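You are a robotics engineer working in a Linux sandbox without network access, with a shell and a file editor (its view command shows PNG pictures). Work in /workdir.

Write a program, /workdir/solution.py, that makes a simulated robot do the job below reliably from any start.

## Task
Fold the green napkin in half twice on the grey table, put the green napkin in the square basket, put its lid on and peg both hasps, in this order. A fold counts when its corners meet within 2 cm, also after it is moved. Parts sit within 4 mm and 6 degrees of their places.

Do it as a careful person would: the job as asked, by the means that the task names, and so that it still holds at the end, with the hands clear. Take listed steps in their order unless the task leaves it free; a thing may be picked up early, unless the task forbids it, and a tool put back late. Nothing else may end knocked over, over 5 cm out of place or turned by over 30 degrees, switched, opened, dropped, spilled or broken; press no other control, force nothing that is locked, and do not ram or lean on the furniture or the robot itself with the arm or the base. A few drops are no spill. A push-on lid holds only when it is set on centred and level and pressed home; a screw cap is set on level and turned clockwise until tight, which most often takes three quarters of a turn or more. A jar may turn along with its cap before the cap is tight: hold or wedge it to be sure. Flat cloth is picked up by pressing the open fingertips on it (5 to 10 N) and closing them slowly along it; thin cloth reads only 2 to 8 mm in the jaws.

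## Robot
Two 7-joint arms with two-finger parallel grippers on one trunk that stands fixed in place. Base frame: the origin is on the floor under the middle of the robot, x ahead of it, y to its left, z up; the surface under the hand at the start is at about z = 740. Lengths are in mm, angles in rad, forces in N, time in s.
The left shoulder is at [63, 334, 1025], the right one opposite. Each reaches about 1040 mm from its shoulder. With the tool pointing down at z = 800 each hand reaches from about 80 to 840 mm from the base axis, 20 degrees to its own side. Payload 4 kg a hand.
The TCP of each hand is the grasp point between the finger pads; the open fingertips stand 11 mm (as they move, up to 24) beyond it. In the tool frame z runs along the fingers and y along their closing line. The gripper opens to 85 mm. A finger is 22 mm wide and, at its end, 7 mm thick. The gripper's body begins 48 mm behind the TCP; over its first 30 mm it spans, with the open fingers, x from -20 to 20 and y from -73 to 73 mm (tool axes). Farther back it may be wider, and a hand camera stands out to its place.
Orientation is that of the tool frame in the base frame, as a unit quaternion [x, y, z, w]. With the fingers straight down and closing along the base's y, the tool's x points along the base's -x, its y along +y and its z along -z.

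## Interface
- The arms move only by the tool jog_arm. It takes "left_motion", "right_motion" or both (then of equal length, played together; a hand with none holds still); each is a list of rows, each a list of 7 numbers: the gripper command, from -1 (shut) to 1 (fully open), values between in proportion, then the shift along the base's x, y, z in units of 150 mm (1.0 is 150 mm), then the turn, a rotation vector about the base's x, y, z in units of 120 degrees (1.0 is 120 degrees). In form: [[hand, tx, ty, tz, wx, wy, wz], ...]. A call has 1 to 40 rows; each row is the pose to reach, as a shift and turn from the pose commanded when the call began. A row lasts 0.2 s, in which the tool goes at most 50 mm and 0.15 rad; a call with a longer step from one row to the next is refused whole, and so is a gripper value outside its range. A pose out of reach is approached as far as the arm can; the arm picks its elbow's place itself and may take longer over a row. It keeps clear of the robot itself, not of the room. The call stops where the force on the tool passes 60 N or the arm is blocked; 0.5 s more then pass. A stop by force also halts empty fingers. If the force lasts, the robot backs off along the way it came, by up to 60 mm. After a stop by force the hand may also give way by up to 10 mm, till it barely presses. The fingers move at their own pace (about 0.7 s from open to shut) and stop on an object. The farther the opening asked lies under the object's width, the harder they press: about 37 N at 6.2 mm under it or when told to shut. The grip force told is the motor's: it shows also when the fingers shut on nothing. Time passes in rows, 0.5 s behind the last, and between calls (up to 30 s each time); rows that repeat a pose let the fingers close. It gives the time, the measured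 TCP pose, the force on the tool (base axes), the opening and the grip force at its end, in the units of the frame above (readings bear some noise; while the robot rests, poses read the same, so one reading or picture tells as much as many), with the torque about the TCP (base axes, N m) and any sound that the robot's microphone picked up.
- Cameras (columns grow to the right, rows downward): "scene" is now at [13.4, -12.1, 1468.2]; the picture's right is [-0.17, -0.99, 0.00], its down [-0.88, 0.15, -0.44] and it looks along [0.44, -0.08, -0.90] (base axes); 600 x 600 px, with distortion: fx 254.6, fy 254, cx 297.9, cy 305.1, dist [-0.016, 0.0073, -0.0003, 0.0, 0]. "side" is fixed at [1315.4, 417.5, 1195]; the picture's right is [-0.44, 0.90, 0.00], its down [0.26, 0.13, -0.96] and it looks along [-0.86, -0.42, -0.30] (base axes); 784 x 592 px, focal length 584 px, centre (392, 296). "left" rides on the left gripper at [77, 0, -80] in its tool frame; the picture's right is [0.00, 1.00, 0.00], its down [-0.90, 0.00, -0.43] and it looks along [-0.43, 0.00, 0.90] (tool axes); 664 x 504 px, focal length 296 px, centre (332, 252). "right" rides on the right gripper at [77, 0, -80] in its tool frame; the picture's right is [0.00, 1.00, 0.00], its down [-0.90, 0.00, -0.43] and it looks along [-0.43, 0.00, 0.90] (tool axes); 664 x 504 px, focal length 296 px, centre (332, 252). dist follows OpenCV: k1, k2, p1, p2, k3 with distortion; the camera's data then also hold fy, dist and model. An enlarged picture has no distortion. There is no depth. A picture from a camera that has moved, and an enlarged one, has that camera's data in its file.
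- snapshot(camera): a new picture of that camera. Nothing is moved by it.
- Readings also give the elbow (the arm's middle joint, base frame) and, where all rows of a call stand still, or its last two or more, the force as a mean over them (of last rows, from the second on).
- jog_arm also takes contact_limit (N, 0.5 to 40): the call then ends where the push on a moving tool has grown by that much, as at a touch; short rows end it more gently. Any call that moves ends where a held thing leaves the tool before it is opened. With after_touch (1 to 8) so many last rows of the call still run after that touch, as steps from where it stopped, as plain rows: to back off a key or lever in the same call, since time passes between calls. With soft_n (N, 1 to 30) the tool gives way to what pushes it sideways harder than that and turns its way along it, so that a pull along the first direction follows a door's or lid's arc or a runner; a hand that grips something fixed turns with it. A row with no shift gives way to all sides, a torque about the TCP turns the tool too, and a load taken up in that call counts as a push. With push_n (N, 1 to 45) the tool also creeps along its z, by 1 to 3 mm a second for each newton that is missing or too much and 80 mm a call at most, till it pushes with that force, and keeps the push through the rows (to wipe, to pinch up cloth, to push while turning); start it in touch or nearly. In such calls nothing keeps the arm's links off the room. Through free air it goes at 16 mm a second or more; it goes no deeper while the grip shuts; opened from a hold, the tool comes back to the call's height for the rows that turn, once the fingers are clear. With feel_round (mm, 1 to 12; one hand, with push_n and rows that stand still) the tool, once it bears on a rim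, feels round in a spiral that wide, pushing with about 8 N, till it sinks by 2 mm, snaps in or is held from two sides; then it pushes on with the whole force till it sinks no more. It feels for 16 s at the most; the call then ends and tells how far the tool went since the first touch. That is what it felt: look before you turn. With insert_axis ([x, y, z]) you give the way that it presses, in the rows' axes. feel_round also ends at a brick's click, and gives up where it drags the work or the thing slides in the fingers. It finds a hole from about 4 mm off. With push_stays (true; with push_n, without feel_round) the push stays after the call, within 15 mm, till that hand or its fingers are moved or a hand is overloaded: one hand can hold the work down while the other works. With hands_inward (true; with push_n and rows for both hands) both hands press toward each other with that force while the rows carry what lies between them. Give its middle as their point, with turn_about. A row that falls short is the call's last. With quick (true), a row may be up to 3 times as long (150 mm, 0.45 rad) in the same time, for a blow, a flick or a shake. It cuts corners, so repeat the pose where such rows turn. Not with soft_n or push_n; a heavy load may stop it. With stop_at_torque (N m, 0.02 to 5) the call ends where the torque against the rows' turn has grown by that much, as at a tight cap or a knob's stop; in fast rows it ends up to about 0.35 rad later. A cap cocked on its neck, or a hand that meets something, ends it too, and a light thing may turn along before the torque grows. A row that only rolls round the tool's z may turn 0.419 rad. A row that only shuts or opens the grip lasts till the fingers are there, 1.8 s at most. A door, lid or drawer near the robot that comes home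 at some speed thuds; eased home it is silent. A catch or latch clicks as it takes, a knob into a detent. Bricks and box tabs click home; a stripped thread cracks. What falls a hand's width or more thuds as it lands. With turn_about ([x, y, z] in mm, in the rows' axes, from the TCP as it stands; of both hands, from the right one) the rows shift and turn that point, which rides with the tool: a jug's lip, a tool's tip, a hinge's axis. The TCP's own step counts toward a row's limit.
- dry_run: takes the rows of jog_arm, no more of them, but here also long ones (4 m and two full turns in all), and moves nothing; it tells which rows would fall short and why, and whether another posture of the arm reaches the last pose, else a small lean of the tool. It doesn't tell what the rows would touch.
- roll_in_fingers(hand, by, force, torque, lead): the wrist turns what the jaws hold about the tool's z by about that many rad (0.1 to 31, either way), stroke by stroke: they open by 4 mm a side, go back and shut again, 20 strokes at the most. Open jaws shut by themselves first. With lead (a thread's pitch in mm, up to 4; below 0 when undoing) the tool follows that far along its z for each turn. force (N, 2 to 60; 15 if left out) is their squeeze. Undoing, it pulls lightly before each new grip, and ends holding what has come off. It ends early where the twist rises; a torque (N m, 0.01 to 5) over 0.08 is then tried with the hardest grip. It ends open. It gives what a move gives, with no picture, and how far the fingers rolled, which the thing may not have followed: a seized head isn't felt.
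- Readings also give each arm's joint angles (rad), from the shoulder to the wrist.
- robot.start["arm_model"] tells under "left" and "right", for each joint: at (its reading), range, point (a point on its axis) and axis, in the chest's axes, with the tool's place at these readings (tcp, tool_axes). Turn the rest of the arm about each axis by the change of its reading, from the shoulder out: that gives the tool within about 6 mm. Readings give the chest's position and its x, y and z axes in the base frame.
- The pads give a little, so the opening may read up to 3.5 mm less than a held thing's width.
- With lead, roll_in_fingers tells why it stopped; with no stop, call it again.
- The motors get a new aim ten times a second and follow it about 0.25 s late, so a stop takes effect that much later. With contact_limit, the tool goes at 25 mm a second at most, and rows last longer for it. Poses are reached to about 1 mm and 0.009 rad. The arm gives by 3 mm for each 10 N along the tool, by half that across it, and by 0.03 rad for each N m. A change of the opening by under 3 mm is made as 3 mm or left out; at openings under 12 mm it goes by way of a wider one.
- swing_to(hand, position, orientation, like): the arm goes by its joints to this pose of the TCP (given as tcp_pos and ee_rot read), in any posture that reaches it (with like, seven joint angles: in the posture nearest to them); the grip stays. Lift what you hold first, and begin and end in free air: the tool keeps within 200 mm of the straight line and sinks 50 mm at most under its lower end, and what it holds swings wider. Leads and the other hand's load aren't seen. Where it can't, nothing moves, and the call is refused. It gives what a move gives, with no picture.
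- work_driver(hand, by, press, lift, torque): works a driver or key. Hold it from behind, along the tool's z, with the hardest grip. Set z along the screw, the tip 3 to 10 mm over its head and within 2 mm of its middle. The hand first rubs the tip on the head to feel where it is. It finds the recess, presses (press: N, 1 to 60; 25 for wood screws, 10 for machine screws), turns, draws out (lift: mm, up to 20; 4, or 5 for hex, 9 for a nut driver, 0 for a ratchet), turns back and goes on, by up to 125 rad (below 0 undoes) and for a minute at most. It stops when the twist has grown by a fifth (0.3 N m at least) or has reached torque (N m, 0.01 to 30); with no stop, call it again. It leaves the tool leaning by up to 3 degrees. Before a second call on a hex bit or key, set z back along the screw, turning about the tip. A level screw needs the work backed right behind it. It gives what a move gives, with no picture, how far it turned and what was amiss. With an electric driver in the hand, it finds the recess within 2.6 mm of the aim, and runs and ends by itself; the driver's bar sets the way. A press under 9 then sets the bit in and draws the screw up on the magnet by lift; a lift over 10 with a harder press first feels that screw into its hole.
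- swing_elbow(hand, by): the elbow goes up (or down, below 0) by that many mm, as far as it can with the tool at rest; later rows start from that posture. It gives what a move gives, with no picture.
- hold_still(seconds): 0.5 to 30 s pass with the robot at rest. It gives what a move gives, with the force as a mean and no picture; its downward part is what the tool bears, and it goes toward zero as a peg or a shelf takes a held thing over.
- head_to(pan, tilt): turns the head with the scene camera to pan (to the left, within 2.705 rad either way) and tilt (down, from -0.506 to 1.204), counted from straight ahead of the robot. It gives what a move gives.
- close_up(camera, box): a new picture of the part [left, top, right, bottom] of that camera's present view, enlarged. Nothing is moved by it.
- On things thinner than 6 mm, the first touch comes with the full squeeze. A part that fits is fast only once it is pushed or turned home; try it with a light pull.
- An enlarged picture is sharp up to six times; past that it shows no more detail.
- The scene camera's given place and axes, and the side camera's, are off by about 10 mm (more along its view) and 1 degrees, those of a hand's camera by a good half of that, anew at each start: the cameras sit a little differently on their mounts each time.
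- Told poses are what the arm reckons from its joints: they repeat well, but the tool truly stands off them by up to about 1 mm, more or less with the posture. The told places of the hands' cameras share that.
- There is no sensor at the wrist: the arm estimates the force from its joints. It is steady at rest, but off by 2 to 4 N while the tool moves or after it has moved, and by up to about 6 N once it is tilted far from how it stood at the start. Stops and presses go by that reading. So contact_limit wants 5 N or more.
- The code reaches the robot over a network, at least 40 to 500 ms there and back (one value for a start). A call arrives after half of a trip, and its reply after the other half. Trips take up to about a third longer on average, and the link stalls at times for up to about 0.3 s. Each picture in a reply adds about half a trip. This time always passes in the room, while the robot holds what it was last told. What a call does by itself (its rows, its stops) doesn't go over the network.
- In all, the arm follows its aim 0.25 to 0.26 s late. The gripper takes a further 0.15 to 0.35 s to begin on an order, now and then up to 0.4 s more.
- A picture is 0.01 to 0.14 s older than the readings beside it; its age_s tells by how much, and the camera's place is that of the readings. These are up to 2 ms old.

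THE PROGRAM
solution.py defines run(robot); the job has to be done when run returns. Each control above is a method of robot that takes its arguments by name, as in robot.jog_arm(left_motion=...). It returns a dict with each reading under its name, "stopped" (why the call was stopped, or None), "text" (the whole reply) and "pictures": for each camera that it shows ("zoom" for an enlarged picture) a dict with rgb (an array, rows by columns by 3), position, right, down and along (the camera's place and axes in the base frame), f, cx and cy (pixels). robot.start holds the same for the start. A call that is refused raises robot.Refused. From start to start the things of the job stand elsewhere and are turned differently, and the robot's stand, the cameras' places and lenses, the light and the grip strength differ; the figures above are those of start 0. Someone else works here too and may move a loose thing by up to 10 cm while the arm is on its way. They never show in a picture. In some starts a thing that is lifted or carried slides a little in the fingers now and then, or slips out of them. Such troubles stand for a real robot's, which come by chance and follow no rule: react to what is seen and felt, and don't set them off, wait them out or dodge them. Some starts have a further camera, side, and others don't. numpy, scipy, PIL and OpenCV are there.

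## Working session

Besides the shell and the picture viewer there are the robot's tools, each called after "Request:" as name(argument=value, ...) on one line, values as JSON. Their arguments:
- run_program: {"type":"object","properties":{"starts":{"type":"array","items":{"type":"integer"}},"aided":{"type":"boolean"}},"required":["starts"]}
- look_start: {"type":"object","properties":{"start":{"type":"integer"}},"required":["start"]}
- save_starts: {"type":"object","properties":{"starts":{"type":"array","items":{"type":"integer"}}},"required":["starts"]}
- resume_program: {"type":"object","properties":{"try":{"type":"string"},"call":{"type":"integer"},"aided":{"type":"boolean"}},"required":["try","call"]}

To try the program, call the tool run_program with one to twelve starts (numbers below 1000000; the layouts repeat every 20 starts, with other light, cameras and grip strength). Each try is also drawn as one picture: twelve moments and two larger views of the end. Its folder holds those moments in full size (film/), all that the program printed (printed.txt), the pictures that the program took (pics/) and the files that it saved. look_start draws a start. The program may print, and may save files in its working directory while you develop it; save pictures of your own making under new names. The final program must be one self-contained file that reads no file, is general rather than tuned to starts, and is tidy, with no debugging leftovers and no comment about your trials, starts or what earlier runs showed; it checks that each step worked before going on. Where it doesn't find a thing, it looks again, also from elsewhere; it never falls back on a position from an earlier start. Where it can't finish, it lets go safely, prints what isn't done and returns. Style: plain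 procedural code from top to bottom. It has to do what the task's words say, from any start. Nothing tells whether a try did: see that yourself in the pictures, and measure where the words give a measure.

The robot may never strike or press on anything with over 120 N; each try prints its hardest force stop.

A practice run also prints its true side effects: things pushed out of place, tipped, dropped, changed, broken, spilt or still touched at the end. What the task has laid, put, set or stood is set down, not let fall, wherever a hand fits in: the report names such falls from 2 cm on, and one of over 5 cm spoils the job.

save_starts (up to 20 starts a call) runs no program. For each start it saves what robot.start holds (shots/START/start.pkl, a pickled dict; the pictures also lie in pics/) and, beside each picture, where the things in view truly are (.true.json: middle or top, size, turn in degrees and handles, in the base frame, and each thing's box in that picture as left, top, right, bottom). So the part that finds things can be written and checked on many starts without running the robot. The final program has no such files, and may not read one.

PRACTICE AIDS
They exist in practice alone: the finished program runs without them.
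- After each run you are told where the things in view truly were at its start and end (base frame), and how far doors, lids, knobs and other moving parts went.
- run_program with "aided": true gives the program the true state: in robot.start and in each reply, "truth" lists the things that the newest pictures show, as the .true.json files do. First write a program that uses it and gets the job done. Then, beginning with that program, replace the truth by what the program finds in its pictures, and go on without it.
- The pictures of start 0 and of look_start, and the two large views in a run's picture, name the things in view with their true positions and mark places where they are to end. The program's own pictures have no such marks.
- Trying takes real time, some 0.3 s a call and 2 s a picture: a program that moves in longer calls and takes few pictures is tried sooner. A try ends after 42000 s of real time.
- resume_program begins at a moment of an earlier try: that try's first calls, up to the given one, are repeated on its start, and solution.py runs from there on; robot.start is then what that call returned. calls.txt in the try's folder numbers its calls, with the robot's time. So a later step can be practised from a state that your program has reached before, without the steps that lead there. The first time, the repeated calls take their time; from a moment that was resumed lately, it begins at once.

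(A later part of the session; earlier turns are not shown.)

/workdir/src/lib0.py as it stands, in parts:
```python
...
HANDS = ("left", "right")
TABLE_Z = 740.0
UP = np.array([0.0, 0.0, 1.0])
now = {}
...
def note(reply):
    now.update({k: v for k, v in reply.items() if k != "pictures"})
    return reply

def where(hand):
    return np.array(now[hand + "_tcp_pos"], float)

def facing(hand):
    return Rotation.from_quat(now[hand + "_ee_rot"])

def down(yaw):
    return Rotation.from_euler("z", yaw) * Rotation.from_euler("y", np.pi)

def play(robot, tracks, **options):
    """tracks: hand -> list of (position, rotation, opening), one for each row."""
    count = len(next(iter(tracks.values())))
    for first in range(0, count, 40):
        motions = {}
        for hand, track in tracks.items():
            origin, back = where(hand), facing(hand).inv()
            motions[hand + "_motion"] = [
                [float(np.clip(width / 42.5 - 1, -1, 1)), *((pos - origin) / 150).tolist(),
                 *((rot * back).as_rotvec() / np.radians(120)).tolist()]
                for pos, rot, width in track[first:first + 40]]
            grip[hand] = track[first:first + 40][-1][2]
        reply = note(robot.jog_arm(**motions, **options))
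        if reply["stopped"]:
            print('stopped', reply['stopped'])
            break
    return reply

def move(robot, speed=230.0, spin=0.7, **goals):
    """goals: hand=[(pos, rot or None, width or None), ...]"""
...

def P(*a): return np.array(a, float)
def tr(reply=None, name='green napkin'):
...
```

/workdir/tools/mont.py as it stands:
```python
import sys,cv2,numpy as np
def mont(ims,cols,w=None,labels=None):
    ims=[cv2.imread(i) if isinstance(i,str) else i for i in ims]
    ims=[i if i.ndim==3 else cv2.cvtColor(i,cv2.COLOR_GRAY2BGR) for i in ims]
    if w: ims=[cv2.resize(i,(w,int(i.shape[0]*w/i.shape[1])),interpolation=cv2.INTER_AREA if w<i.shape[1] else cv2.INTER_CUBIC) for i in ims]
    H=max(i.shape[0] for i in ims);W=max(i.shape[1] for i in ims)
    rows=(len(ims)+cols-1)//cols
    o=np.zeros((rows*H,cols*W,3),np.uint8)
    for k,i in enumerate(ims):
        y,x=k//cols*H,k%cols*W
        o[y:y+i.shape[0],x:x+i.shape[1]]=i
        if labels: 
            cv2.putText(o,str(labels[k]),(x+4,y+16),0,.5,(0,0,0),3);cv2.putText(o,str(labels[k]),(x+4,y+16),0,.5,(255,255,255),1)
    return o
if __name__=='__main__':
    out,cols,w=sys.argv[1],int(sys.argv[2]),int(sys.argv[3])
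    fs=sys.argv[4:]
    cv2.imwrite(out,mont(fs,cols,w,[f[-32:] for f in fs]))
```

```bash
cd /workdir; grep -v truth runs/003_start0/printed.txt | head -12; cat runs/003_start0/calls.txt | tr '\n' ';'; ls runs/003_start0/pics/*.png | tr '\n' ' '; python3 tools/mont.py v/a.png 4 480 $(ls runs/003_start0/pics/0*{left,right}.png | grep -v 000_ | sort) runs/003_start0/pics/*zoom.png $(ls runs/003_start3/pics/0*{left,right}.png | grep -v 000_ | sort) $(ls runs/003_start3/pics/*side.png | tail -1)
```

```text
[[ 519.  -17.  741.]
 [ 460. -105.  741.]
 [ 591. -159.  741.]
 [ 664.   84.  741.]]
swing t=7.9 wall=14 l [449.8, 300.4, 1000.2] F[0.5, -3.5, -0.2] w85.1 g0 q7 -0.12 | r [412.6, -354.5, 1079.3] F[-0.3, -0.2, 0.0] w85.1 g0 q7 2.45
[-0.068, 0.255, -0.178, 1.723, 0.049, 1.171, -0.124]
swing t=16.1 wall=29 l [450.1, 300.1, 1000.0] F[0.4, -1.9, -0.3] w85.1 g0 q7 -0.12 | r [450.2, -300.6, 999.9] F[-0.3, -0.4, -0.1] w85.1 g0 q7 -0.12
[-0.084, 0.255, -0.195, 1.724, 0.052, 1.166, -0.124]
above t=19.3 wall=39 l [647.9, 68.2, 772.0] F[1.9, -3.8, 1.4] w30.4 g0 q7 -1.20 | r [584.0, -137.5, 771.6] F[-0.5, -0.6, -0.6] w29.9 g0 q7 -1.55
stopped stopped in row 1 (left hand): the force on the tool changed by as much as was asked; the commanded pose now lies on the row's line, as far along as the tool got
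touch t=20.7 wall=49 l [648.4, 68.5, 764.8] F[-0.2, -3.1, 1.0] w30.4 g0 q7 -1.20 | r [584.0, -137.6, 772.1] F[-0.5, -0.4, -0.7] w29.9 g0 q7 -1.55
pinch t=23.9 wall=72 l [649.5, 68.1, 765.0] F[-1.6, -3.6, 7.7] w0.0 g30 q7 -1.20 | r [583.9, -137.6, 772.1] F[-0.5, -0.4, -0.6] w29.9 g0 q7 -1.55
1 7.9 s swing_to;2 16.1 s swing_to;3 16.1 s snapshot;4 19.3 s jog_arm;5 19.4 s snapshot;6 20.7 s jog_arm;7 23.9 s jog_arm;8 23.9 s snapshot;9 24.1 s snapshot;10 25.3 s jog_arm;11 33.1 s jog_arm;12 33.1 s snapshot;13 34.3 s jog_arm;14 34.4 s snapshot;15 34.5 s close_up;16 37.8 s jog_arm;17 37.9 s snapshot;18 38.0 s snapshot;19 39.6 s jog_arm;20 39.7 s snapshot;21 40.7 s jog_arm;22 40.8 s snapshot;23 41.6 s jog_arm;24 41.7 s snapshot;25 42.7 s jog_arm;26 42.8 s snapshot;runs/003_start0/pics/000_left.png runs/003_start0/pics/000_right.png runs/003_start0/pics/000_scene.png runs/003_start0/pics/000_side.png runs/003_start0/pics/005_scene.png runs/003_start0/pics/007_left.png runs/003_start0/pics/011_left.png runs/003_start0/pics/012_right.png runs/003_start0/pics/016_right.png runs/003_start0/pics/018_left.png runs/003_start0/pics/019_zoom.png runs/003_start0/pics/021_side.png runs/003_start0/pics/022_scene.png runs/003_start0/pics/024_side.png runs/003_start0/pics/026_side.png runs/003_start0/pics/028_side.png runs/003_start0/pics/030_side.png 
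```

View /workdir/v/a.png

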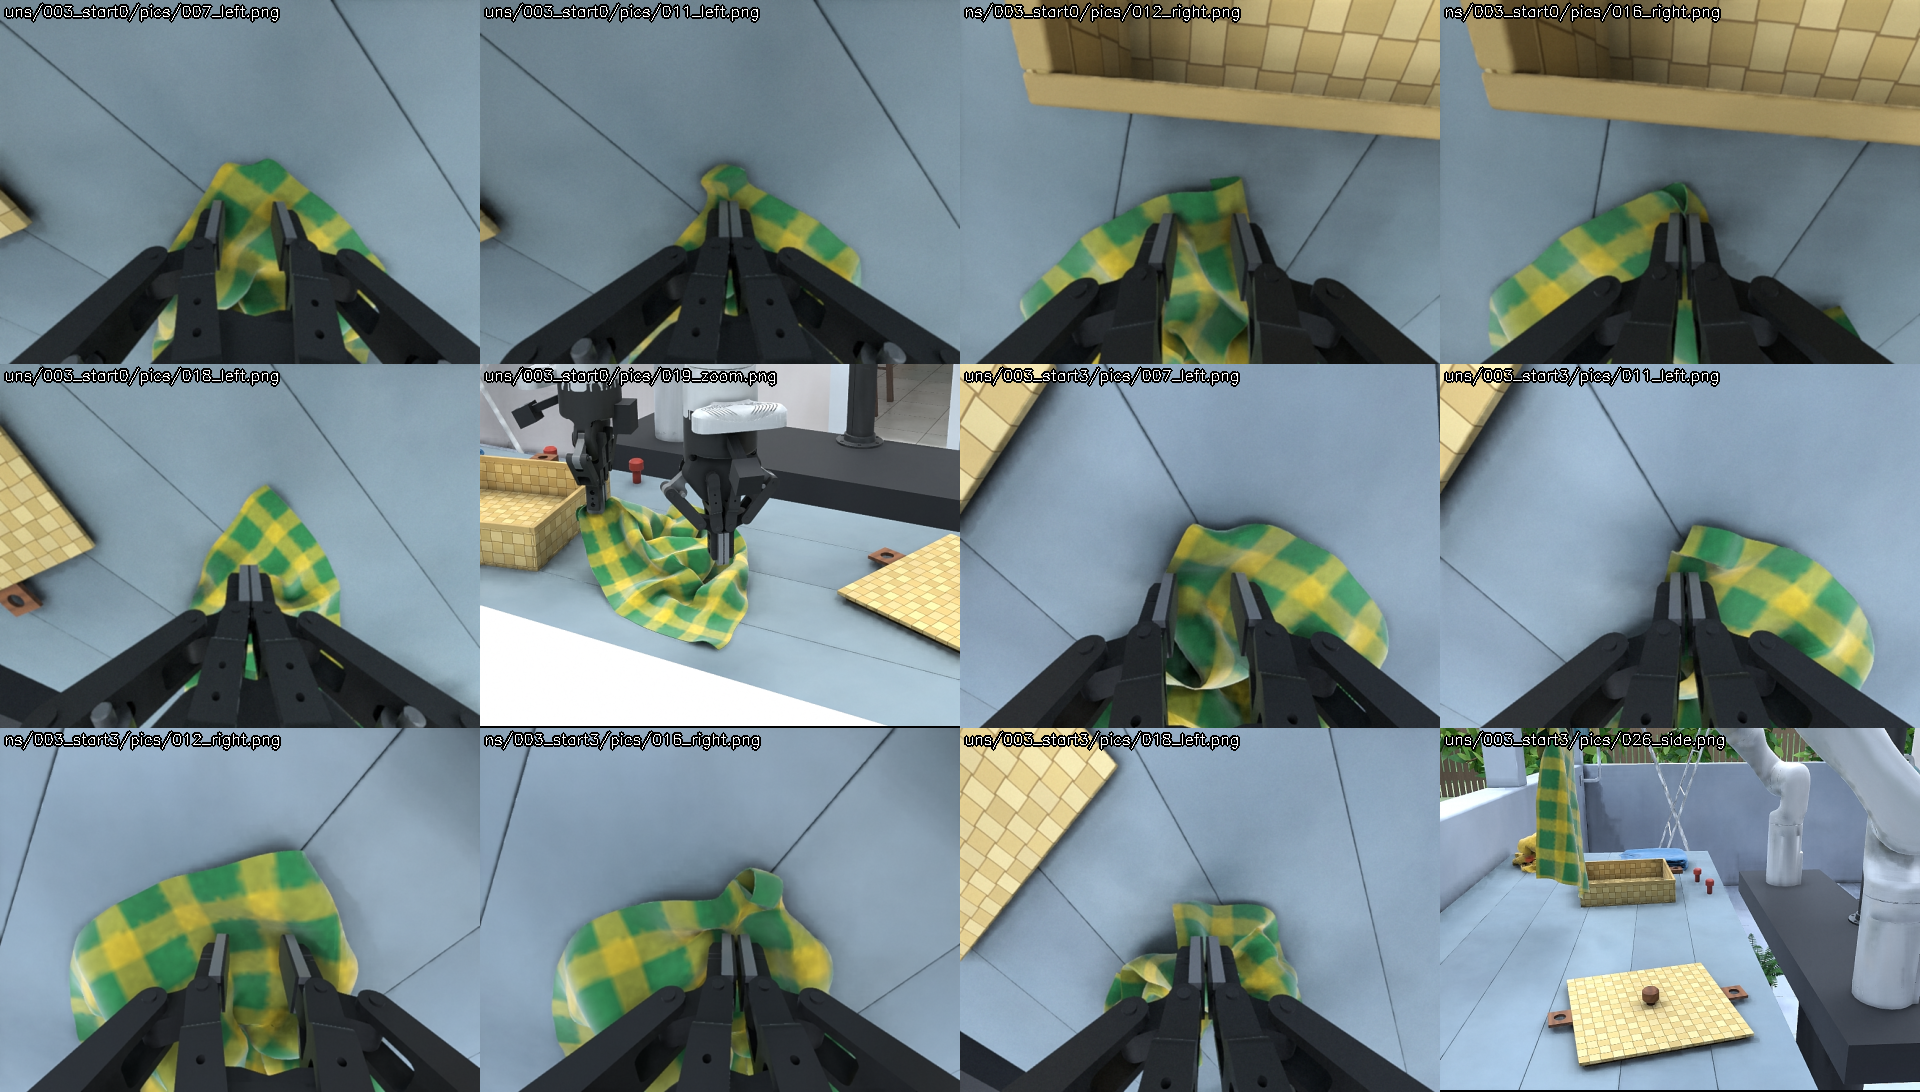

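```bash
cd /workdir; python3 - <<'E'
import pickle
o={}
for s in range(20):
    d=pickle.load(open(f'shots/{s}/start.pkl','rb'))
    o[s]=[round(v) for v in d['right_tcp_pos']+d['left_tcp_pos']]
open('src/dbg.py','w').write('''
LAYOUTS = %r
LOG = open('log.txt', 'w')
def log(*a):
    print(*a, file=LOG, flush=True)
def layout_of(robot):
    v = np.array(list(robot.start['right_tcp_pos']) + list(robot.start['left_tcp_pos']))
    return min(LAYOUTS, key=lambda k: np.abs(v - LAYOUTS[k]).sum())
def P(*a): return np.array(a, float)
def tr(reply=None, name='green napkin'):
    for t in (reply or now).get('truth', []):
        if t['name'] == name: return t
def rep(tag):
    log(tag, 't=%%.1f' %% now['t'], 'wall=%%.0f' %% (time.time() - T0), ' | '.join('%%s %%s F%%s w%%.1f g%%.0f q7 %%.2f' %% (h[0], now[h+'_tcp_pos'], now[h+'_contact_force'], now[h+'_gripper_width'], now[h+'_grasp_force'], now[h+'_joint angles'][6]) for h in HANDS))
T0 = time.time()
NPIC = [0]
def snap(robot, cam, box=None, tag=''):
    import pickle
    r = note(robot.close_up(camera=cam, box=box) if box else robot.snapshot(camera=cam))
    t = tr(r)
    pic = r['pictures']['zoom' if box else cam]
    NPIC[0] += 1
    name = 'p%%02d_%%s_%%s' %% (NPIC[0], cam, tag)
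    cv2.imwrite(name + '.jpg', pic['rgb'][..., ::-1], [1, 92])
    pickle.dump(({k: v for k, v in pic.items() if k != 'rgb'}, dict(now)), open(name + '.pkl', 'wb'))
    log('   ', name, *([np.array(t['own_corners'], int).tolist(), t['lies_open'], t['top_z']] if t else []))
    return pic
''' % o)
s=open('src/lib0.py').read()
s=s[:s.index('def P(*a)')].replace("print('stopped', reply['stopped'])","log('stopped', reply['stopped'][:70])")
s+='''
def project(pic, points):
    d = np.asarray(points, float) - pic["position"]
    depth = d @ pic["along"]
    return np.stack([pic["cx"] + pic["f"] * (d @ pic["right"]) / depth, pic["cy"] + pic["f"] * (d @ pic["down"]) / depth], -1)

def top_view(pic, centre, half, z=TABLE_Z + 1, step=1.0):
    """rows along x, columns along y"""
    a = np.arange(-half, half + step / 2, step)
    x, y = np.meshgrid(centre[0] + a, centre[1] + a, indexing="ij")
    uv = project(pic, np.stack([x, y, np.full_like(x, z)], -1)).astype(np.float32)
    return cv2.remap(pic["rgb"], uv[..., 0] - 0.5, uv[..., 1] - 0.5, cv2.INTER_LINEAR)

def napkin_mask(view):
    r, g, b = cv2.GaussianBlur(view.astype(np.float32), (0, 0), 1).transpose(2, 0, 1) + 3
    warm = (b < 0.72 * g) | ((r < 0.6 * g) & (b < 0.85 * g))
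    green = (warm & (r < 0.85 * g) & (g > 35)).astype(np.uint8)
    green = cv2.morphologyEx(green, cv2.MORPH_OPEN, np.ones((3, 3), np.uint8))
    mask = (warm & (cv2.dilate(green, cv2.getStructuringElement(2, (41, 41))) > 0)).astype(np.uint8)
    mask = cv2.morphologyEx(mask, cv2.MORPH_OPEN, np.ones((3, 3), np.uint8))
    c = max(cv2.findContours(mask, cv2.RETR_EXTERNAL, cv2.CHAIN_APPROX_NONE)[0], key=cv2.contourArea)
    return c[:, 0, ::-1].astype(float)
'''
open('src/lib0.py','w').write(s)
E
cat > src/exp2.py <<'E'
def tilt(a): return Rotation.from_euler('y', -a)
def pinch(robot, spots, w, force, style):
    """spots: hand -> (xy, yaw)"""
    ext = 24.3 - (57.15 - np.sqrt(57.15**2 - (w / 2 - 5)**2))
    move(robot, **{h: [(P(*p, 860), down(y), w), (P(*p, 741 + ext + 3),)] for h, (p, y) in spots.items()}); rep('above')
    ws = {0: [w, w, w, 0, 0], 1: [w, w, w] + list(np.arange(w - 6, 13, -6)) + [0]}[style]
    play(robot, {h: [(where(h), facing(h), x) for x in ws] for h in spots}, push_n=force); rep('PINCH w%d f%d s%d' % (w, force, style))
def near_yaw(y, to=np.pi):
    return to + (y - to + np.pi / 2) % np.pi - np.pi / 2
def survey(robot, c):
    move(robot, left=[(P(c[0] + 40, c[1], 1110), tilt(0.12) * down(np.pi), 85)], right=[(P(480, -300, 1000), down(np.pi), 85)])
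    pic = snap(robot, 'left', tag='top')
    return napkin_mask(top_view(pic, c, 300)) - 300 + c[:2]
def run(robot):
    note(robot.start)
    k = layout_of(robot)
    W = [30, 40, 55][k % 3]; style = k // 3 % 2; along = k // 6 % 2
    log('layout', k, W, style, along)
    c = np.array(tr()['centre']); lid = tr(name='plaited lid')['centre']; bas = tr(name='plaited basket')['centre']
    ym = (lid[1] + bas[1]) / 2 - 5
    xn = tr(name='grey table')['top'][0] - 345
    for h, sg in (('left', 1), ('right', -1)):
        note(robot.swing_to(hand=h, position=[450, sg*300, 1000], orientation=down(np.pi).as_quat().tolist(), like=[0, 0.4*1, 0, 1.5, 0, 1.25, 0]))
    for it in range(2):
        for attempt in range(2):
            out = survey(robot, c)
            oc = np.array(tr()['own_corners']); c = np.array(tr()['centre'])
            pair = {'left': oc[3], 'right': oc[2]} if it == 0 else {'left': oc[0], 'right': oc[1]}
            spots = {}; dirs = {}
            for h in HANDS:
                d = (pair[h] - c)[:2]; d /= np.linalg.norm(d)
                near = out[np.linalg.norm(out - pair[h][:2], axis=1) < 70]
                tip = near[np.argmax(near @ d)] if len(near) and it == 0 else pair[h][:2]
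                yaw = np.arctan2(d[1], d[0]) + (np.pi / 2 if along else 0)
                spots[h] = (tip - d * (W / 2 + 10), near_yaw(yaw)); dirs[h] = d
                log(h, 'tip', tip, 'true', pair[h])
            pinch(robot, spots, W, 8, style)
            for h in HANDS: snap(robot, h, tag='pinched')
            if min(now[h + '_gripper_width'] for h in HANDS) > 0.5: break
            move(robot, **{h: [(where(h) + 100 * UP, None, 40)] for h in HANDS})
            W += 15
        else:
            return
        sep = np.linalg.norm(where('left') - where('right'))
        sg = 1 if it == 0 else -1
        x0 = xn + 90 if it == 0 else xn + 480
        rots = {}
        for h, s in (('left', 1), ('right', -1)):
            want = np.arctan2(s, sg); have = np.arctan2(dirs[h][1], dirs[h][0])
            rots[h] = down(spots[h][1] + (want - have + np.pi) % (2 * np.pi) - np.pi)
        t0 = tilt(0.0 if it == 0 else 0.6)
        mid = (where('left') + where('right')) / 2
        move(robot, **{h: [(where(h) + P(0, 0, 150),), (P(x0, ym + s * sep / 2, 1130), t0 * rots[h])] for h, s in (('left', 1), ('right', -1))}); rep('up')
        snap(robot, 'side', tag='up')
        move(robot, **{h: [(P(x0, ym + s * 210, 1130),)] for h, s in (('left', 1), ('right', -1))}, contact_limit=6); rep('stretch')
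        snap(robot, 'scene', tag='taut')
        sep = np.linalg.norm(where('left') - where('right')) - 8
        path = [(0, 1075, 1), (100, 985, .7), (200, 890, .4), (290, 805, .1), (345, 772, 0)]
        move(robot, speed=200, **{h: [(P(x0 + sg * dx, ym + s * sep / 2, z), tilt((0.0 if it == 0 else 0.6) * f) * rots[h]) for dx, z, f in path] for h, s in (('left', 1), ('right', -1))}); rep('laid')
        snap(robot, 'side', tag='laid')
        move(robot, **{h: [(where(h), None, 40), (where(h) + 80 * UP,)] for h in HANDS}); rep('released')
        c = P(x0 + sg * 190, ym, 740)
    survey(robot, c)
    snap(robot, 'side', tag='end')
    rep('end')
E
cat src/lib0.py src/dbg.py src/exp2.py > solution.py
```

```text
(no output)
```

Request:
run_program(starts=[0,1,2,3,4,5,6,7,8,9,10,11], aided=true)

```text
start 0: the program ran to its end; ended at 63 s after 29 calls; force stops 0; side effects: none; picture: runs/004_start0/film.png
truly, at the start (base frame, mm): green napkin middle [549.0, -29.0, 759.0], its own corners [[519.0, -17.0, 741.0], [460.0, -105.0, 741.0], [591.0, -159.0, 741.0], [664.0, 84.0, 741.0]], 33% lying open; grey table top [635.0, -140.0, 740.0], turned -90.0 degrees; square basket top [550.0, -334.0, 745.0], turned -77.0 degrees; plaited basket middle [550.0, -334.0, 770.0], turned -77.0 degrees; plaited lid middle [472.0, 316.0, 759.0], turned -21.0 degrees; basket peg middle [317.0, -258.0, 760.0], turned -106.0 degrees; basket peg middle [328.0, -425.0, 760.0], turned -88.0 degrees; folded blue t-shirt middle [481.0, -605.0, 771.0], turned -89.0 degrees; folded blue t-shirt middle [480.0, -613.0, 750.0], turned -91.0 degrees
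truly, at the end (base frame, mm): green napkin middle [533.0, -177.0, 759.0], its own corners [[467.0, -100.0, 741.0], [434.0, -202.0, 796.0], [746.0, -239.0, 741.0], [493.0, -225.0, 741.0]], 22% lying open; grey table top [635.0, -140.0, 740.0], turned -90.0 degrees; square basket top [550.0, -334.0, 745.0], turned -77.0 degrees; plaited basket middle [550.0, -334.0, 770.0], turned -77.0 degrees; plaited lid middle [472.0, 316.0, 759.0], turned -21.0 degrees; basket peg middle [317.0, -258.0, 760.0], turned -106.0 degrees; basket peg middle [328.0, -425.0, 760.0], turned -88.0 degrees; folded blue t-shirt middle [481.0, -605.0, 771.0], turned -89.0 degrees

start 1: the program ran to its end; ended at 96 s after 38 calls; force stops 0; side effects: none; picture: runs/004_start1/film.png
truly, at the start (base frame, mm): green napkin middle [577.0, 64.0, 759.0], its own corners [[541.0, 78.0, 741.0], [473.0, -6.0, 773.0], [640.0, -43.0, 741.0], [623.0, 178.0, 741.0]], 30% lying open; grey table top [635.0, -90.0, 740.0], turned -90.0 degrees; square basket top [571.0, -274.0, 745.0], turned -82.0 degrees; plaited basket middle [571.0, -274.0, 770.0], turned -82.0 degrees; plaited lid middle [495.0, 358.0, 759.0], turned 107.0 degrees; basket peg middle [336.0, -244.0, 760.0], turned -100.0 degrees; basket peg middle [335.0, -392.0, 760.0], turned -70.0 degrees; folded blue t-shirt middle [481.0, -555.0, 771.0], turned -89.0 degrees; folded blue t-shirt middle [480.0, -563.0, 750.0], turned -91.0 degrees
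truly, at the end (base frame, mm): green napkin middle [549.0, 74.0, 747.0], its own corners [[488.0, 193.0, 742.0], [376.0, -55.0, 741.0], [716.0, -61.0, 756.0], [673.0, 178.0, 741.0]], 65% lying open; grey table top [635.0, -90.0, 740.0], turned -90.0 degrees; square basket top [571.0, -274.0, 745.0], turned -82.0 degrees; plaited basket middle [571.0, -274.0, 770.0], turned -82.0 degrees; plaited lid middle [495.0, 358.0, 759.0], turned 107.0 degrees; basket peg middle [336.0, -244.0, 760.0], turned -100.0 degrees; basket peg middle [335.0, -392.0, 760.0], turned -70.0 degrees; folded blue t-shirt middle [481.0, -555.0, 771.0], turned -89.0 degrees; folded blue t-shirt middle [480.0, -563.0, 750.0], turned -91.0 degrees

start 2: the program ran to its end; ended at 69 s after 31 calls; force stops 0; side effects: none; picture: runs/004_start2/film.png
truly, at the start (base frame, mm): green napkin middle [503.0, -96.0, 760.0], its own corners [[466.0, -87.0, 741.0], [404.0, -176.0, 768.0], [572.0, -212.0, 741.0], [565.0, -17.0, 741.0]], 30% lying open; grey table top [585.0, -190.0, 740.0], turned -90.0 degrees; square basket top [474.0, -359.0, 745.0], turned 178.0 degrees; plaited basket middle [474.0, -359.0, 770.0], turned 178.0 degrees; plaited lid middle [437.0, 256.0, 759.0], turned -118.0 degrees; basket peg middle [293.0, -307.0, 760.0], turned -96.0 degrees; basket peg middle [299.0, -487.0, 760.0], turned -54.0 degrees; folded blue t-shirt middle [431.0, -655.0, 771.0], turned -89.0 degrees; folded blue t-shirt middle [430.0, -663.0, 750.0], turned -91.0 degrees; small yellow t-shirt middle [793.0, -681.0, 772.0], its own corners (two of the hem, then the upper outer ends) [[714.0, -686.0, 741.0], [786.0, -677.0, 741.0], [842.0, -779.0, 741.0], [738.0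, -604.0, 741.0]], the middle of its top edge [877.0, -703.0, 745.0], 20% lying open
truly, at the end (base frame, mm): green napkin middle [497.0, -17.0, 746.0], its own corners [[451.0, 7.0, 741.0], [336.0, -173.0, 745.0], [681.0, -149.0, 741.0], [617.0, 119.0, 741.0]], 68% lying open; grey table top [585.0, -190.0, 740.0], turned -90.0 degrees; square basket top [475.0, -360.0, 745.0], turned 178.0 degrees; plaited basket middle [475.0, -360.0, 770.0], turned 178.0 degrees; plaited lid middle [437.0, 256.0, 759.0], turned -118.0 degrees; basket peg middle [293.0, -307.0, 760.0], turned -96.0 degrees; basket peg middle [299.0, -487.0, 760.0], turned -54.0 degrees; folded blue t-shirt middle [431.0, -655.0, 771.0], turned -89.0 degrees; folded blue t-shirt middle [430.0, -663.0, 750.0], turned -91.0 degrees

start 3: the program ran to its end; ended at 95 s after 38 calls; force stops 0; side effects: none; picture: runs/004_start3/film.png
truly, at the start (base frame, mm): green napkin middle [521.0, 63.0, 760.0], its own corners [[479.0, 77.0, 741.0], [425.0, 8.0, 741.0], [584.0, -25.0, 741.0], [581.0, 173.0, 741.0]], 32% lying open; grey table top [585.0, -90.0, 740.0], turned -90.0 degrees; square basket top [500.0, -276.0, 745.0], turned -84.0 degrees; plaited basket middle [500.0, -276.0, 770.0], turned -84.0 degrees; plaited lid middle [429.0, 355.0, 759.0], turned -77.0 degrees; basket peg middle [278.0, -239.0, 760.0], turned -99.0 degrees; basket peg middle [301.0, -356.0, 760.0], turned -96.0 degrees; folded blue t-shirt middle [431.0, -555.0, 771.0], turned -89.0 degrees; folded blue t-shirt middle [430.0, -563.0, 750.0], turned -91.0 degrees; small yellow t-shirt middle [793.0, -581.0, 772.0], its own corners (two of the hem, then the upper outer ends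) [[714.0, -585.0, 741.0], [786.0, -577.0, 741.0], [842.0, -679.0, 741.0], [738.0, -504.0, 741.0]], the middle of its top edge [877.0, -603.0, 745.0], 20% lying open
truly, at the end (base frame, mm): green napkin middle [585.0, 172.0, 750.0], its own corners [[339.0, 192.0, 746.0], [617.0, 155.0, 741.0], [774.0, 231.0, 745.0], [649.0, 76.0, 751.0]], 38% lying open; grey table top [585.0, -90.0, 740.0], turned -90.0 degrees; square basket top [442.0, -282.0, 745.0], turned -84.0 degrees; plaited basket middle [442.0, -282.0, 770.0], turned -84.0 degrees; plaited lid middle [429.0, 355.0, 759.0], turned -77.0 degrees; basket peg middle [278.0, -239.0, 760.0], turned -99.0 degrees; basket peg middle [301.0, -356.0, 760.0], turned -96.0 degrees; folded blue t-shirt middle [431.0, -555.0, 771.0], turned -89.0 degrees; folded blue t-shirt middle [430.0, -563.0, 750.0], turned -91.0 degrees

start 4: the program ran to its end; ended at 84 s after 29 calls; force stops 0; side effects: none; picture: runs/004_start4/film.png
truly, at the start (base frame, mm): green napkin middle [530.0, -9.0, 758.0], its own corners [[501.0, 0.0, 741.0], [434.0, -81.0, 741.0], [612.0, -126.0, 741.0], [640.0, 124.0, 741.0]], 37% lying open; grey table top [635.0, -90.0, 740.0], turned -90.0 degrees; square basket top [572.0, -274.0, 745.0], turned -7.0 degrees; plaited basket middle [572.0, -274.0, 770.0], turned -7.0 degrees; plaited lid middle [464.0, 422.0, 759.0], turned -149.0 degrees; basket peg middle [333.0, -222.0, 760.0], turned -105.0 degrees; basket peg middle [326.0, -348.0, 760.0], turned -72.0 degrees; folded blue t-shirt middle [481.0, -555.0, 771.0], turned -89.0 degrees; folded blue t-shirt middle [480.0, -563.0, 750.0], turned -91.0 degrees
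truly, at the end (base frame, mm): green napkin middle [524.0, 264.0, 759.0], its own corners [[410.0, 248.0, 765.0], [478.0, 196.0, 744.0], [478.0, 235.0, 744.0], [715.0, 308.0, 742.0]], 31% lying open; grey table top [635.0, -90.0, 740.0], turned -90.0 degrees; square basket top [529.0, -287.0, 745.0], turned -25.0 degrees; plaited basket middle [529.0, -287.0, 770.0], turned -25.0 degrees; plaited lid middle [464.0, 422.0, 759.0], turned -149.0 degrees; basket peg middle [333.0, -222.0, 760.0], turned -105.0 degrees; basket peg middle [326.0, -348.0, 760.0], turned -72.0 degrees

start 5: the program ran to its end; ended at 84 s after 31 calls; force stops 0; side effects: none; picture: runs/004_start5/film.png
truly, at the start (base frame, mm): green napkin middle [636.0, -98.0, 762.0], its own corners [[593.0, -81.0, 741.0], [535.0, -171.0, 769.0], [680.0, -165.0, 741.0], [667.0, -22.0, 741.0]], 27% lying open; grey table top [685.0, -190.0, 740.0], turned -90.0 degrees; square basket top [611.0, -371.0, 745.0], turned -95.0 degrees; plaited basket middle [611.0, -371.0, 770.0], turned -95.0 degrees; plaited lid middle [538.0, 281.0, 759.0], turned -93.0 degrees; basket peg middle [406.0, -317.0, 760.0], turned -92.0 degrees; basket peg middle [367.0, -447.0, 760.0], turned -85.0 degrees; folded blue t-shirt middle [531.0, -655.0, 771.0], turned -89.0 degrees; folded blue t-shirt middle [530.0, -663.0, 750.0], turned -91.0 degrees
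truly, at the end (base frame, mm): green napkin middle [562.0, -2.0, 748.0], its own corners [[557.0, 119.0, 741.0], [439.0, -141.0, 741.0], [723.0, -42.0, 741.0], [709.0, 70.0, 741.0]], 47% lying open; grey table top [685.0, -190.0, 740.0], turned -90.0 degrees; square basket top [611.0, -371.0, 745.0], turned -95.0 degrees; plaited basket middle [611.0, -371.0, 770.0], turned -95.0 degrees; plaited lid middle [538.0, 281.0, 759.0], turned -93.0 degrees; basket peg middle [406.0, -317.0, 760.0], turned -92.0 degrees; basket peg middle [367.0, -447.0, 760.0], turned -85.0 degrees; folded blue t-shirt middle [531.0, -655.0, 771.0], turned -89.0 degrees

start 6: the program ran to its end; ended at 83 s after 38 calls; force stops 0; side effects: none; picture: runs/004_start6/film.png
truly, at the start (base frame, mm): green napkin middle [450.0, -59.0, 759.0], its own corners [[432.0, -29.0, 741.0], [350.0, -119.0, 741.0], [485.0, -195.0, 741.0], [565.0, 42.0, 741.0]], 35% lying open; grey table top [585.0, -140.0, 740.0], turned -90.0 degrees; square basket top [506.0, -314.0, 745.0], turned -84.0 degrees; plaited basket middle [506.0, -314.0, 770.0], turned -84.0 degrees; plaited lid middle [436.0, 302.0, 759.0], turned 58.0 degrees; basket peg middle [306.0, -303.0, 760.0], turned -115.0 degrees; basket peg middle [287.0, -444.0, 760.0], turned -89.0 degrees; folded blue t-shirt middle [431.0, -605.0, 771.0], turned -89.0 degrees; folded blue t-shirt middle [430.0, -613.0, 750.0], turned -91.0 degrees
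truly, at the end (base frame, mm): green napkin middle [500.0, 10.0, 742.0], its own corners [[356.0, 157.0, 741.0], [357.0, -178.0, 741.0], [685.0, -129.0, 756.0], [626.0, 185.0, 741.0]], 92% lying open; grey table top [585.0, -140.0, 740.0], turned -90.0 degrees; square basket top [749.0, -232.0, 745.0], turned -45.0 degrees; plaited basket middle [749.0, -232.0, 770.0], turned -45.0 degrees; plaited lid middle [436.0, 302.0, 759.0], turned 58.0 degrees; basket peg middle [306.0, -303.0, 760.0], turned -115.0 degrees; basket peg middle [287.0, -444.0, 760.0], turned -89.0 degrees; folded blue t-shirt middle [431.0, -605.0, 771.0], turned -89.0 degrees; folded blue t-shirt middle [430.0, -613.0, 750.0], turned -91.0 degrees

start 7: the program ran to its end; ended at 67 s after 31 calls; force stops 0; side effects: none; picture: runs/004_start7/film.png
truly, at the start (base frame, mm): green napkin middle [480.0, -50.0, 759.0], its own corners [[446.0, -35.0, 742.0], [374.0, -96.0, 741.0], [546.0, -136.0, 741.0], [570.0, 68.0, 741.0]], 36% lying open; grey table top [585.0, -190.0, 740.0], turned -90.0 degrees; square basket top [497.0, -365.0, 745.0], turned 178.0 degrees; plaited basket middle [497.0, -365.0, 770.0], turned 178.0 degrees; plaited lid middle [437.0, 277.0, 759.0], turned 145.0 degrees; basket peg middle [310.0, -307.0, 760.0], turned -127.0 degrees; basket peg middle [286.0, -498.0, 760.0], turned -88.0 degrees; folded blue t-shirt middle [431.0, -655.0, 771.0], turned -89.0 degrees; folded blue t-shirt middle [430.0, -663.0, 750.0], turned -91.0 degrees; small yellow t-shirt middle [793.0, -681.0, 772.0], its own corners (two of the hem, then the upper outer ends) [[714.0, -686.0, 741.0], [786.0, -677.0, 741.0], [842.0, -779.0, 741.0], [738.0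, -604.0, 741.0]], the middle of its top edge [877.0, -703.0, 745.0], 20% lying open
truly, at the end (base frame, mm): green napkin middle [574.0, -191.0, 751.0], its own corners [[615.0, -235.0, 741.0], [366.0, -224.0, 741.0], [669.0, -177.0, 743.0], [732.0, -192.0, 744.0]], 41% lying open; grey table top [585.0, -190.0, 740.0], turned -90.0 degrees; square basket top [497.0, -365.0, 745.0], turned 178.0 degrees; plaited basket middle [497.0, -365.0, 770.0], turned 178.0 degrees; plaited lid middle [437.0, 277.0, 759.0], turned 145.0 degrees; basket peg middle [310.0, -307.0, 760.0], turned -127.0 degrees; basket peg middle [286.0, -498.0, 760.0], turned -88.0 degrees; folded blue t-shirt middle [431.0, -655.0, 771.0], turned -89.0 degrees; folded blue t-shirt middle [430.0, -663.0, 750.0], turned -91.0 degrees

start 8: the program ran to its end; ended at 72 s after 31 calls; force stops 0; side effects: none; picture: runs/004_start8/film.png
truly, at the start (base frame, mm): green napkin middle [423.0, 21.0, 760.0], its own corners [[402.0, 35.0, 741.0], [327.0, -40.0, 741.0], [480.0, -101.0, 741.0], [542.0, 140.0, 741.0]], 34% lying open; grey table top [585.0, -140.0, 740.0], turned -90.0 degrees; square basket top [498.0, -323.0, 745.0], turned -98.0 degrees; plaited basket middle [498.0, -323.0, 770.0], turned -98.0 degrees; plaited lid middle [414.0, 309.0, 759.0], turned 168.0 degrees; basket peg middle [292.0, -280.0, 760.0], turned -106.0 degrees; basket peg middle [281.0, -406.0, 760.0], turned -83.0 degrees; folded blue t-shirt middle [431.0, -605.0, 771.0], turned -89.0 degrees; folded blue t-shirt middle [430.0, -613.0, 750.0], turned -91.0 degrees
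truly, at the end (base frame, mm): green napkin middle [502.0, -21.0, 741.0], its own corners [[342.0, 152.0, 741.0], [350.0, -167.0, 741.0], [665.0, -199.0, 744.0], [676.0, 137.0, 752.0]], 95% lying open; grey table top [585.0, -140.0, 740.0], turned -90.0 degrees; square basket top [498.0, -323.0, 745.0], turned -98.0 degrees; plaited basket middle [498.0, -323.0, 770.0], turned -98.0 degrees; plaited lid middle [414.0, 309.0, 759.0], turned 168.0 degrees; basket peg middle [292.0, -280.0, 760.0], turned -106.0 degrees; basket peg middle [281.0, -406.0, 760.0], turned -83.0 degrees; folded blue t-shirt middle [431.0, -605.0, 771.0], turned -89.0 degrees; folded blue t-shirt middle [430.0, -613.0, 750.0], turned -91.0 degrees

start 9: the program ran to its end; ended at 86 s after 38 calls; force stops 1, the hardest at 60 N; side effects: none; picture: runs/004_start9/film.png
truly, at the start (base frame, mm): green napkin middle [568.0, 9.0, 759.0], its own corners [[525.0, 31.0, 741.0], [459.0, -59.0, 749.0], [600.0, -146.0, 741.0], [663.0, 107.0, 741.0]], 34% lying open; grey table top [635.0, -90.0, 740.0], turned -90.0 degrees; square basket top [577.0, -287.0, 745.0], turned -87.0 degrees; plaited basket middle [577.0, -287.0, 770.0], turned -87.0 degrees; plaited lid middle [487.0, 410.0, 759.0], turned -106.0 degrees; basket peg middle [343.0, -225.0, 760.0], turned -59.0 degrees; basket peg middle [358.0, -392.0, 760.0], turned -69.0 degrees; folded blue t-shirt middle [481.0, -555.0, 771.0], turned -89.0 degrees; folded blue t-shirt middle [480.0, -563.0, 750.0], turned -91.0 degrees
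truly, at the end (base frame, mm): green napkin middle [589.0, -83.0, 755.0], its own corners [[627.0, -15.0, 741.0], [453.0, -80.0, 749.0], [656.0, -156.0, 752.0], [732.0, -126.0, 741.0]], 36% lying open; grey table top [635.0, -90.0, 740.0], turned -90.0 degrees; square basket top [577.0, -293.0, 745.0], turned -87.0 degrees; plaited basket middle [577.0, -293.0, 770.0], turned -87.0 degrees; plaited lid middle [487.0, 410.0, 759.0], turned -106.0 degrees; basket peg middle [343.0, -225.0, 760.0], turned -59.0 degrees; basket peg middle [358.0, -392.0, 760.0], turned -69.0 degrees; folded blue t-shirt middle [481.0, -555.0, 771.0], turned -89.0 degrees; folded blue t-shirt middle [480.0, -563.0, 750.0], turned -91.0 degrees

start 10: the program ran to its end; ended at 76 s after 29 calls; force stops 0; side effects: none; picture: runs/004_start10/film.png
truly, at the start (base frame, mm): green napkin middle [570.0, 10.0, 757.0], its own corners [[535.0, 23.0, 741.0], [485.0, -81.0, 741.0], [668.0, -80.0, 741.0], [624.0, 110.0, 741.0]], 32% lying open; grey table top [635.0, -140.0, 740.0], turned -90.0 degrees; square basket top [564.0, -326.0, 745.0], turned -78.0 degrees; plaited basket middle [564.0, -326.0, 770.0], turned -78.0 degrees; plaited lid middle [449.0, 349.0, 759.0], turned 176.0 degrees; basket peg middle [340.0, -286.0, 760.0], turned -101.0 degrees; basket peg middle [325.0, -434.0, 760.0], turned -101.0 degrees; folded blue t-shirt middle [481.0, -605.0, 771.0], turned -89.0 degrees; folded blue t-shirt middle [480.0, -613.0, 750.0], turned -91.0 degrees
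truly, at the end (base frame, mm): green napkin middle [564.0, -142.0, 752.0], its own corners [[533.0, -73.0, 741.0], [508.0, -156.0, 770.0], [741.0, -191.0, 743.0], [522.0, -125.0, 747.0]], 25% lying open; grey table top [635.0, -140.0, 740.0], turned -90.0 degrees; square basket top [564.0, -326.0, 745.0], turned -78.0 degrees; plaited basket middle [564.0, -326.0, 770.0], turned -78.0 degrees; plaited lid middle [449.0, 349.0, 759.0], turned 176.0 degrees; basket peg middle [340.0, -286.0, 760.0], turned -101.0 degrees; basket peg middle [325.0, -434.0, 760.0], turned -101.0 degrees; folded blue t-shirt middle [481.0, -605.0, 771.0], turned -89.0 degrees

start 11: the program ran to its end; ended at 64 s after 31 calls; force stops 0; side effects: none; picture: runs/004_start11/film.png
truly, at the start (base frame, mm): green napkin middle [510.0, 70.0, 760.0], its own corners [[474.0, 86.0, 741.0], [401.0, 12.0, 741.0], [566.0, -30.0, 746.0], [576.0, 137.0, 741.0]], 26% lying open; grey table top [585.0, -90.0, 740.0], turned -90.0 degrees; square basket top [527.0, -251.0, 745.0], turned 111.0 degrees; plaited basket middle [527.0, -251.0, 770.0], turned 111.0 degrees; plaited lid middle [437.0, 362.0, 759.0], turned 10.0 degrees; basket peg middle [292.0, -243.0, 760.0], turned -120.0 degrees; basket peg middle [286.0, -364.0, 760.0], turned -77.0 degrees; folded blue t-shirt middle [431.0, -555.0, 771.0], turned -89.0 degrees; folded blue t-shirt middle [430.0, -563.0, 750.0], turned -91.0 degrees
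truly, at the end (base frame, mm): green napkin middle [578.0, -2.0, 756.0], its own corners [[511.0, -65.0, 741.0], [527.0, -79.0, 745.0], [753.0, -74.0, 741.0], [623.0, 120.0, 741.0]], 38% lying open; grey table top [585.0, -90.0, 740.0], turned -90.0 degrees; square basket top [527.0, -251.0, 745.0], turned 111.0 degrees; plaited basket middle [527.0, -251.0, 770.0], turned 111.0 degrees; plaited lid middle [437.0, 362.0, 759.0], turned 10.0 degrees; basket peg middle [292.0, -243.0, 760.0], turned -120.0 degrees; basket peg middle [286.0, -364.0, 760.0], turned -77.0 degrees; folded blue t-shirt middle [431.0, -555.0, 771.0], turned -89.0 degrees; folded blue t-shirt middle [430.0, -563.0, 750.0], turned -91.0 degrees
```

```bash
cd /workdir; ls runs; ls runs/*4_start0
```

```text
002_start0
003_start0
003_start3
003_start9
004_start0
004_start1
004_start10
004_start11
004_start2
004_start3
004_start4
004_start5
004_start6
004_start7
004_start8
004_start9
calls.txt
film
film.png
log.txt
p01_left_top.jpg
p01_left_top.pkl
p02_left_pinched.jpg
p02_left_pinched.pkl
p03_right_pinched.jpg
p03_right_pinched.pkl
p04_side_up.jpg
p04_side_up.pkl
p05_scene_taut.jpg
p05_scene_taut.pkl
p06_side_laid.jpg
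p06_side_laid.pkl
p07_left_top.jpg
p07_left_top.pkl
p08_left_pinched.jpg
p08_left_pinched.pkl
p09_right_pinched.jpg
p09_right_pinched.pkl
p10_left_top.jpg
p10_left_top.pkl
p11_left_pinched.jpg
p11_left_pinched.pkl
p12_right_pinched.jpg
p12_right_pinched.pkl
pics
printed.txt
solution.py
```

```bash
cd /workdir; for s in 0 1 2 3 4 5 6 7 8 9 10 11; do echo "== $s $(head -1 runs/004_start$s/log.txt)"; grep -E '^(PINCH|up|stretch|laid)' runs/004_start$s/log.txt | sed -E 's/q7 -?[0-9.]+//g; s/wall=/W/; s/\.[0-9]([],])/\1/g' | grep -v -E '^(up|laid)'; done
```

```text
== 0 layout 0 30 0 0
PINCH w30 f8 s0 t=28.3 W153 l [664, 54, 765] F[-2, -2, 8] w1.2 g2  | r [575, -142, 765] F[-0, 0, 7] w2.8 g10 
stretch t=37.7 W259 l [379, 195, 1129] F[-0, -0, 1] w0.7 g0  | r [379, -223, 1130] F[0, 1, -1] w2.8 g10 
PINCH w30 f8 s0 t=54.5 W339 l [505, -100, 887] F[1, -4, -0] w0.0 g29  | r [462, -214, 864] F[-0, -0, -1] w0.0 g30 
PINCH w45 f8 s0 t=62.0 W358 l [513, -126, 913] F[0, -2, 0] w0.0 g26  | r [465, -220, 882] F[-1, 0, -0] w0.0 g30 
== 1 layout 1 40 0 0
PINCH w40 f8 s0 t=30.0 W178 l [608, 158, 767] F[-1, 1, 8] w6.0 g10  | r [640, -25, 766] F[-1, -0, 8] w2.4 g29 
stretch t=38.5 W289 l [378, 175, 1127] F[0, -2, -0] w2.1 g30  | r [379, -101, 1127] F[-0, 3, 1] w2.4 g28 
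PINCH w40 f8 s0 t=59.8 W438 l [536, 167, 765] F[-2, -3, 7] w2.7 g4  | r [437, -25, 765] F[-0, 1, 8] w0.0 g23 
PINCH w55 f8 s0 t=77.2 W556 l [531, 151, 766] F[-2, -3, 7] w2.7 g12  | r [441, -0, 765] F[0, 1, 7] w2.1 g9 
stretch t=83.5 W629 l [769, 123, 1126] F[-1, -2, 0] w2.4 g11  | r [766, -49, 1123] F[-1, 4, 4] w1.5 g8 
== 2 layout 2 55 0 0
PINCH w55 f8 s0 t=27.7 W167 l [565, -26, 765] F[0, -0, 8] w2.4 g12  | r [545, -183, 765] F[-0, -0, 7] w2.0 g38 
stretch t=33.6 W257 l [328, 46, 1124] F[0, 0, -3] w2.0 g12  | r [330, -158, 1126] F[-0, -0, 1] w2.0 g38 
PINCH w55 f8 s0 t=53.5 W406 l [467, 17, 765] F[1, -0, 8] w2.8 g38  | r [418, -165, 765] F[1, 0, 8] w2.0 g7 
stretch t=58.5 W461 l [717, 40, 1125] F[3, -2, -2] w1.6 g35  | r [718, -153, 1127] F[0, -0, 0] w2.0 g8 
== 3 layout 3 30 1 0
PINCH w30 f8 s1 t=30.1 W170 l [575, 169, 765] F[0, 0, 7] w5.9 g12  | r [584, -40, 765] F[-0, 0, 8] w9.2 g36 
stretch t=36.0 W227 l [328, 163, 1125] F[1, -3, -1] w1.5 g36  | r [329, -94, 1125] F[1, 3, -1] w1.9 g10 
PINCH w30 f8 s1 t=56.5 W344 l [393, 179, 765] F[0, -0, 7] w1.9 g28  | r [398, -10, 765] F[0, -0, 8] w0.0 g13 
PINCH w45 f8 s1 t=77.7 W482 l [395, 176, 765] F[-1, -0, 8] w2.2 g8  | r [408, -3, 765] F[-0, 2, 8] w3.0 g5 
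stretch t=84.6 W553 l [719, 193, 1128] F[-0, -1, -1] w2.2 g9  | r [719, -125, 1127] F[0, 1, -3] w0.0 g29 
== 4 layout 4 40 1 0
PINCH w40 f8 s1 t=34.5 W232 l [636, 110, 765] F[0, 2, 7] w0.7 g28  | r [587, -108, 765] F[-0, 1, 7] w1.6 g2 
stretch t=53.4 W346 l [379, 278, 1130] F[-0, 0, -1] w0.7 g28  | r [379, -141, 1129] F[-1, 1, -0] w0.7 g0 
PINCH w40 f8 s1 t=71.6 W422 l [454, 240, 864] F[3, 5, 1] w0.0 g22  | r [491, 148, 837] F[-3, -3, -2] w0.0 g22 
PINCH w55 f8 s1 t=82.4 W452 l [460, 259, 855] F[7, 11, 3] w0.0 g22  | r [492, 169, 829] F[-8, -10, -4] w0.0 g22 
== 5 layout 5 55 1 0
PINCH w55 f8 s1 t=29.5 W156 l [665, -29, 765] F[-0, 1, 7] w2.9 g27  | r [679, -173, 767] F[-1, 0, 7] w2.3 g27 
stretch t=37.5 W255 l [429, 51, 1123] F[-0, -1, -0] w2.0 g27  | r [429, -151, 1125] F[0, 2, 0] w2.3 g27 
PINCH w55 f8 s1 t=65.3 W461 l [595, -4, 765] F[-0, -1, 8] w2.9 g7  | r [508, -141, 765] F[-0, 0, 8] w3.2 g5 
stretch t=72.7 W550 l [792, 33, 1104] F[1, -4, -1] w2.0 g5  | r [817, -132, 1125] F[-0, 3, -0] w2.3 g26 
== 6 layout 6 30 0 1
PINCH w30 f8 s0 t=27.1 W158 l [571, 35, 765] F[-0, -0, 6] w2.0 g7  | r [505, -194, 769] F[-2, -1, 8] w5.6 g43 
stretch t=33.0 W237 l [329, 122, 1125] F[-0, -2, -0] w2.0 g7  | r [328, -143, 1126] F[-0, 2, -2] w5.6 g42 
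PINCH w30 f8 s0 t=52.8 W356 l [414, 143, 765] F[-0, -0, 7] w0.4 g2  | r [354, -157, 765] F[-0, -1, 9] w2.0 g6 
PINCH w45 f8 s0 t=67.1 W444 l [410, 130, 765] F[-1, 0, 8] w2.0 g16  | r [357, -152, 765] F[-1, 0, 7] w2.0 g7 
stretch t=73.2 W513 l [719, 142, 1126] F[-2, -3, -0] w2.0 g15  | r [718, -163, 1127] F[-0, 1, -1] w2.0 g8 
== 7 layout 7 40 0 1
PINCH w40 f8 s0 t=28.4 W161 l [570, 57, 765] F[-2, 1, 7] w4.3 g4  | r [556, -139, 765] F[0, 0, 8] w3.6 g4 
stretch t=34.9 W225 l [328, 62, 1125] F[-1, -1, 1] w2.0 g28  | r [328, -162, 1126] F[0, 3, -0] w1.6 g28 
PINCH w40 f8 s0 t=50.7 W310 l [390, 57, 765] F[-1, 0, 7] w1.3 g28  | r [424, -190, 765] F[0, 0, 8] w2.0 g27 
stretch t=57.2 W373 l [719, 115, 1127] F[-2, -0, 1] w0.0 g20  | r [719, -213, 1127] F[-0, 0, 0] w2.0 g28 
== 8 layout 8 55 0 1
PINCH w55 f8 s0 t=27.1 W143 l [548, 92, 765] F[-1, 1, 9] w2.0 g13  | r [466, -81, 765] F[-1, 1, 7] w2.0 g29 
stretch t=33.9 W218 l [329, 102, 1125] F[0, -1, 2] w2.0 g13  | r [329, -127, 1124] F[1, 3, -0] w2.0 g29 
PINCH w55 f8 s0 t=55.1 W350 l [389, 121, 765] F[-1, -0, 7] w2.0 g11  | r [423, -142, 765] F[-1, -1, 7] w2.0 g38 
stretch t=61.1 W418 l [718, 121, 1127] F[-2, -2, 3] w2.0 g10  | r [719, -147, 1125] F[0, 2, 0] w1.6 g38 
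== 9 layout 9 30 1 1
PINCH w30 f8 s1 t=30.1 W175 l [650, 100, 765] F[-0, -0, 7] w0.7 g26  | r [592, -119, 765] F[-0, 0, 8] w0.4 g1 
PINCH w45 f8 s1 t=42.9 W268 l [672, 87, 765] F[2, 0, 9] w2.2 g26  | r [593, -116, 765] F[0, 0, 8] w2.2 g26 
stretch t=50.4 W340 l [378, 191, 1125] F[1, -2, 2] w2.2 g26  | r [378, -77, 1126] F[-0, 1, 2] w2.2 g26 
PINCH w45 f8 s1 t=69.8 W460 l [445, 200, 765] F[0, -1, 9] w1.1 g25  | r [495, -78, 765] F[-1, 2, 7] w2.2 g26 
stretch t=75.8 W522 l [768, 220, 1127] F[0, -2, -0] w0.0 g21  | r [769, -107, 1128] F[1, 0, 1] w1.4 g25 
== 10 layout 10 40 1 1
PINCH w40 f8 s1 t=29.0 W169 l [642, 108, 765] F[1, 1, 7] w5.2 g4  | r [648, -88, 765] F[1, 0, 8] w2.9 g34 
stretch t=47.4 W311 l [379, 215, 1129] F[-0, 0, 2] w0.0 g28  | r [380, -203, 1130] F[1, 3, 1] w2.3 g35 
PINCH w40 f8 s1 t=62.1 W391 l [561, -75, 889] F[0, 0, 0] w0.0 g29  | r [526, -178, 876] F[0, 1, 2] w0.0 g28 
PINCH w55 f8 s1 t=74.3 W425 l [569, -100, 919] F[9, 2, 0] w0.0 g28  | r [524, -183, 888] F[-7, 0, 1] w0.0 g26 
== 11 layout 11 55 1 1
PINCH w55 f8 s1 t=29.6 W184 l [606, 116, 765] F[-1, -0, 8] w4.4 g8  | r [547, 9, 765] F[0, -0, 8] w3.2 g5 
stretch t=33.8 W230 l [332, 118, 1126] F[0, 0, 2] w3.2 g5  | r [321, -14, 1125] F[0, -0, 1] w3.2 g5 
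PINCH w55 f8 s1 t=51.2 W342 l [470, 126, 764] F[-1, 1, 7] w1.2 g24  | r [456, -13, 765] F[1, 0, 6] w2.8 g25 
stretch t=56.8 W415 l [719, 138, 1125] F[-1, 0, 3] w0.8 g25  | r [717, -38, 1124] F[2, -0, 0] w2.4 g25 
```

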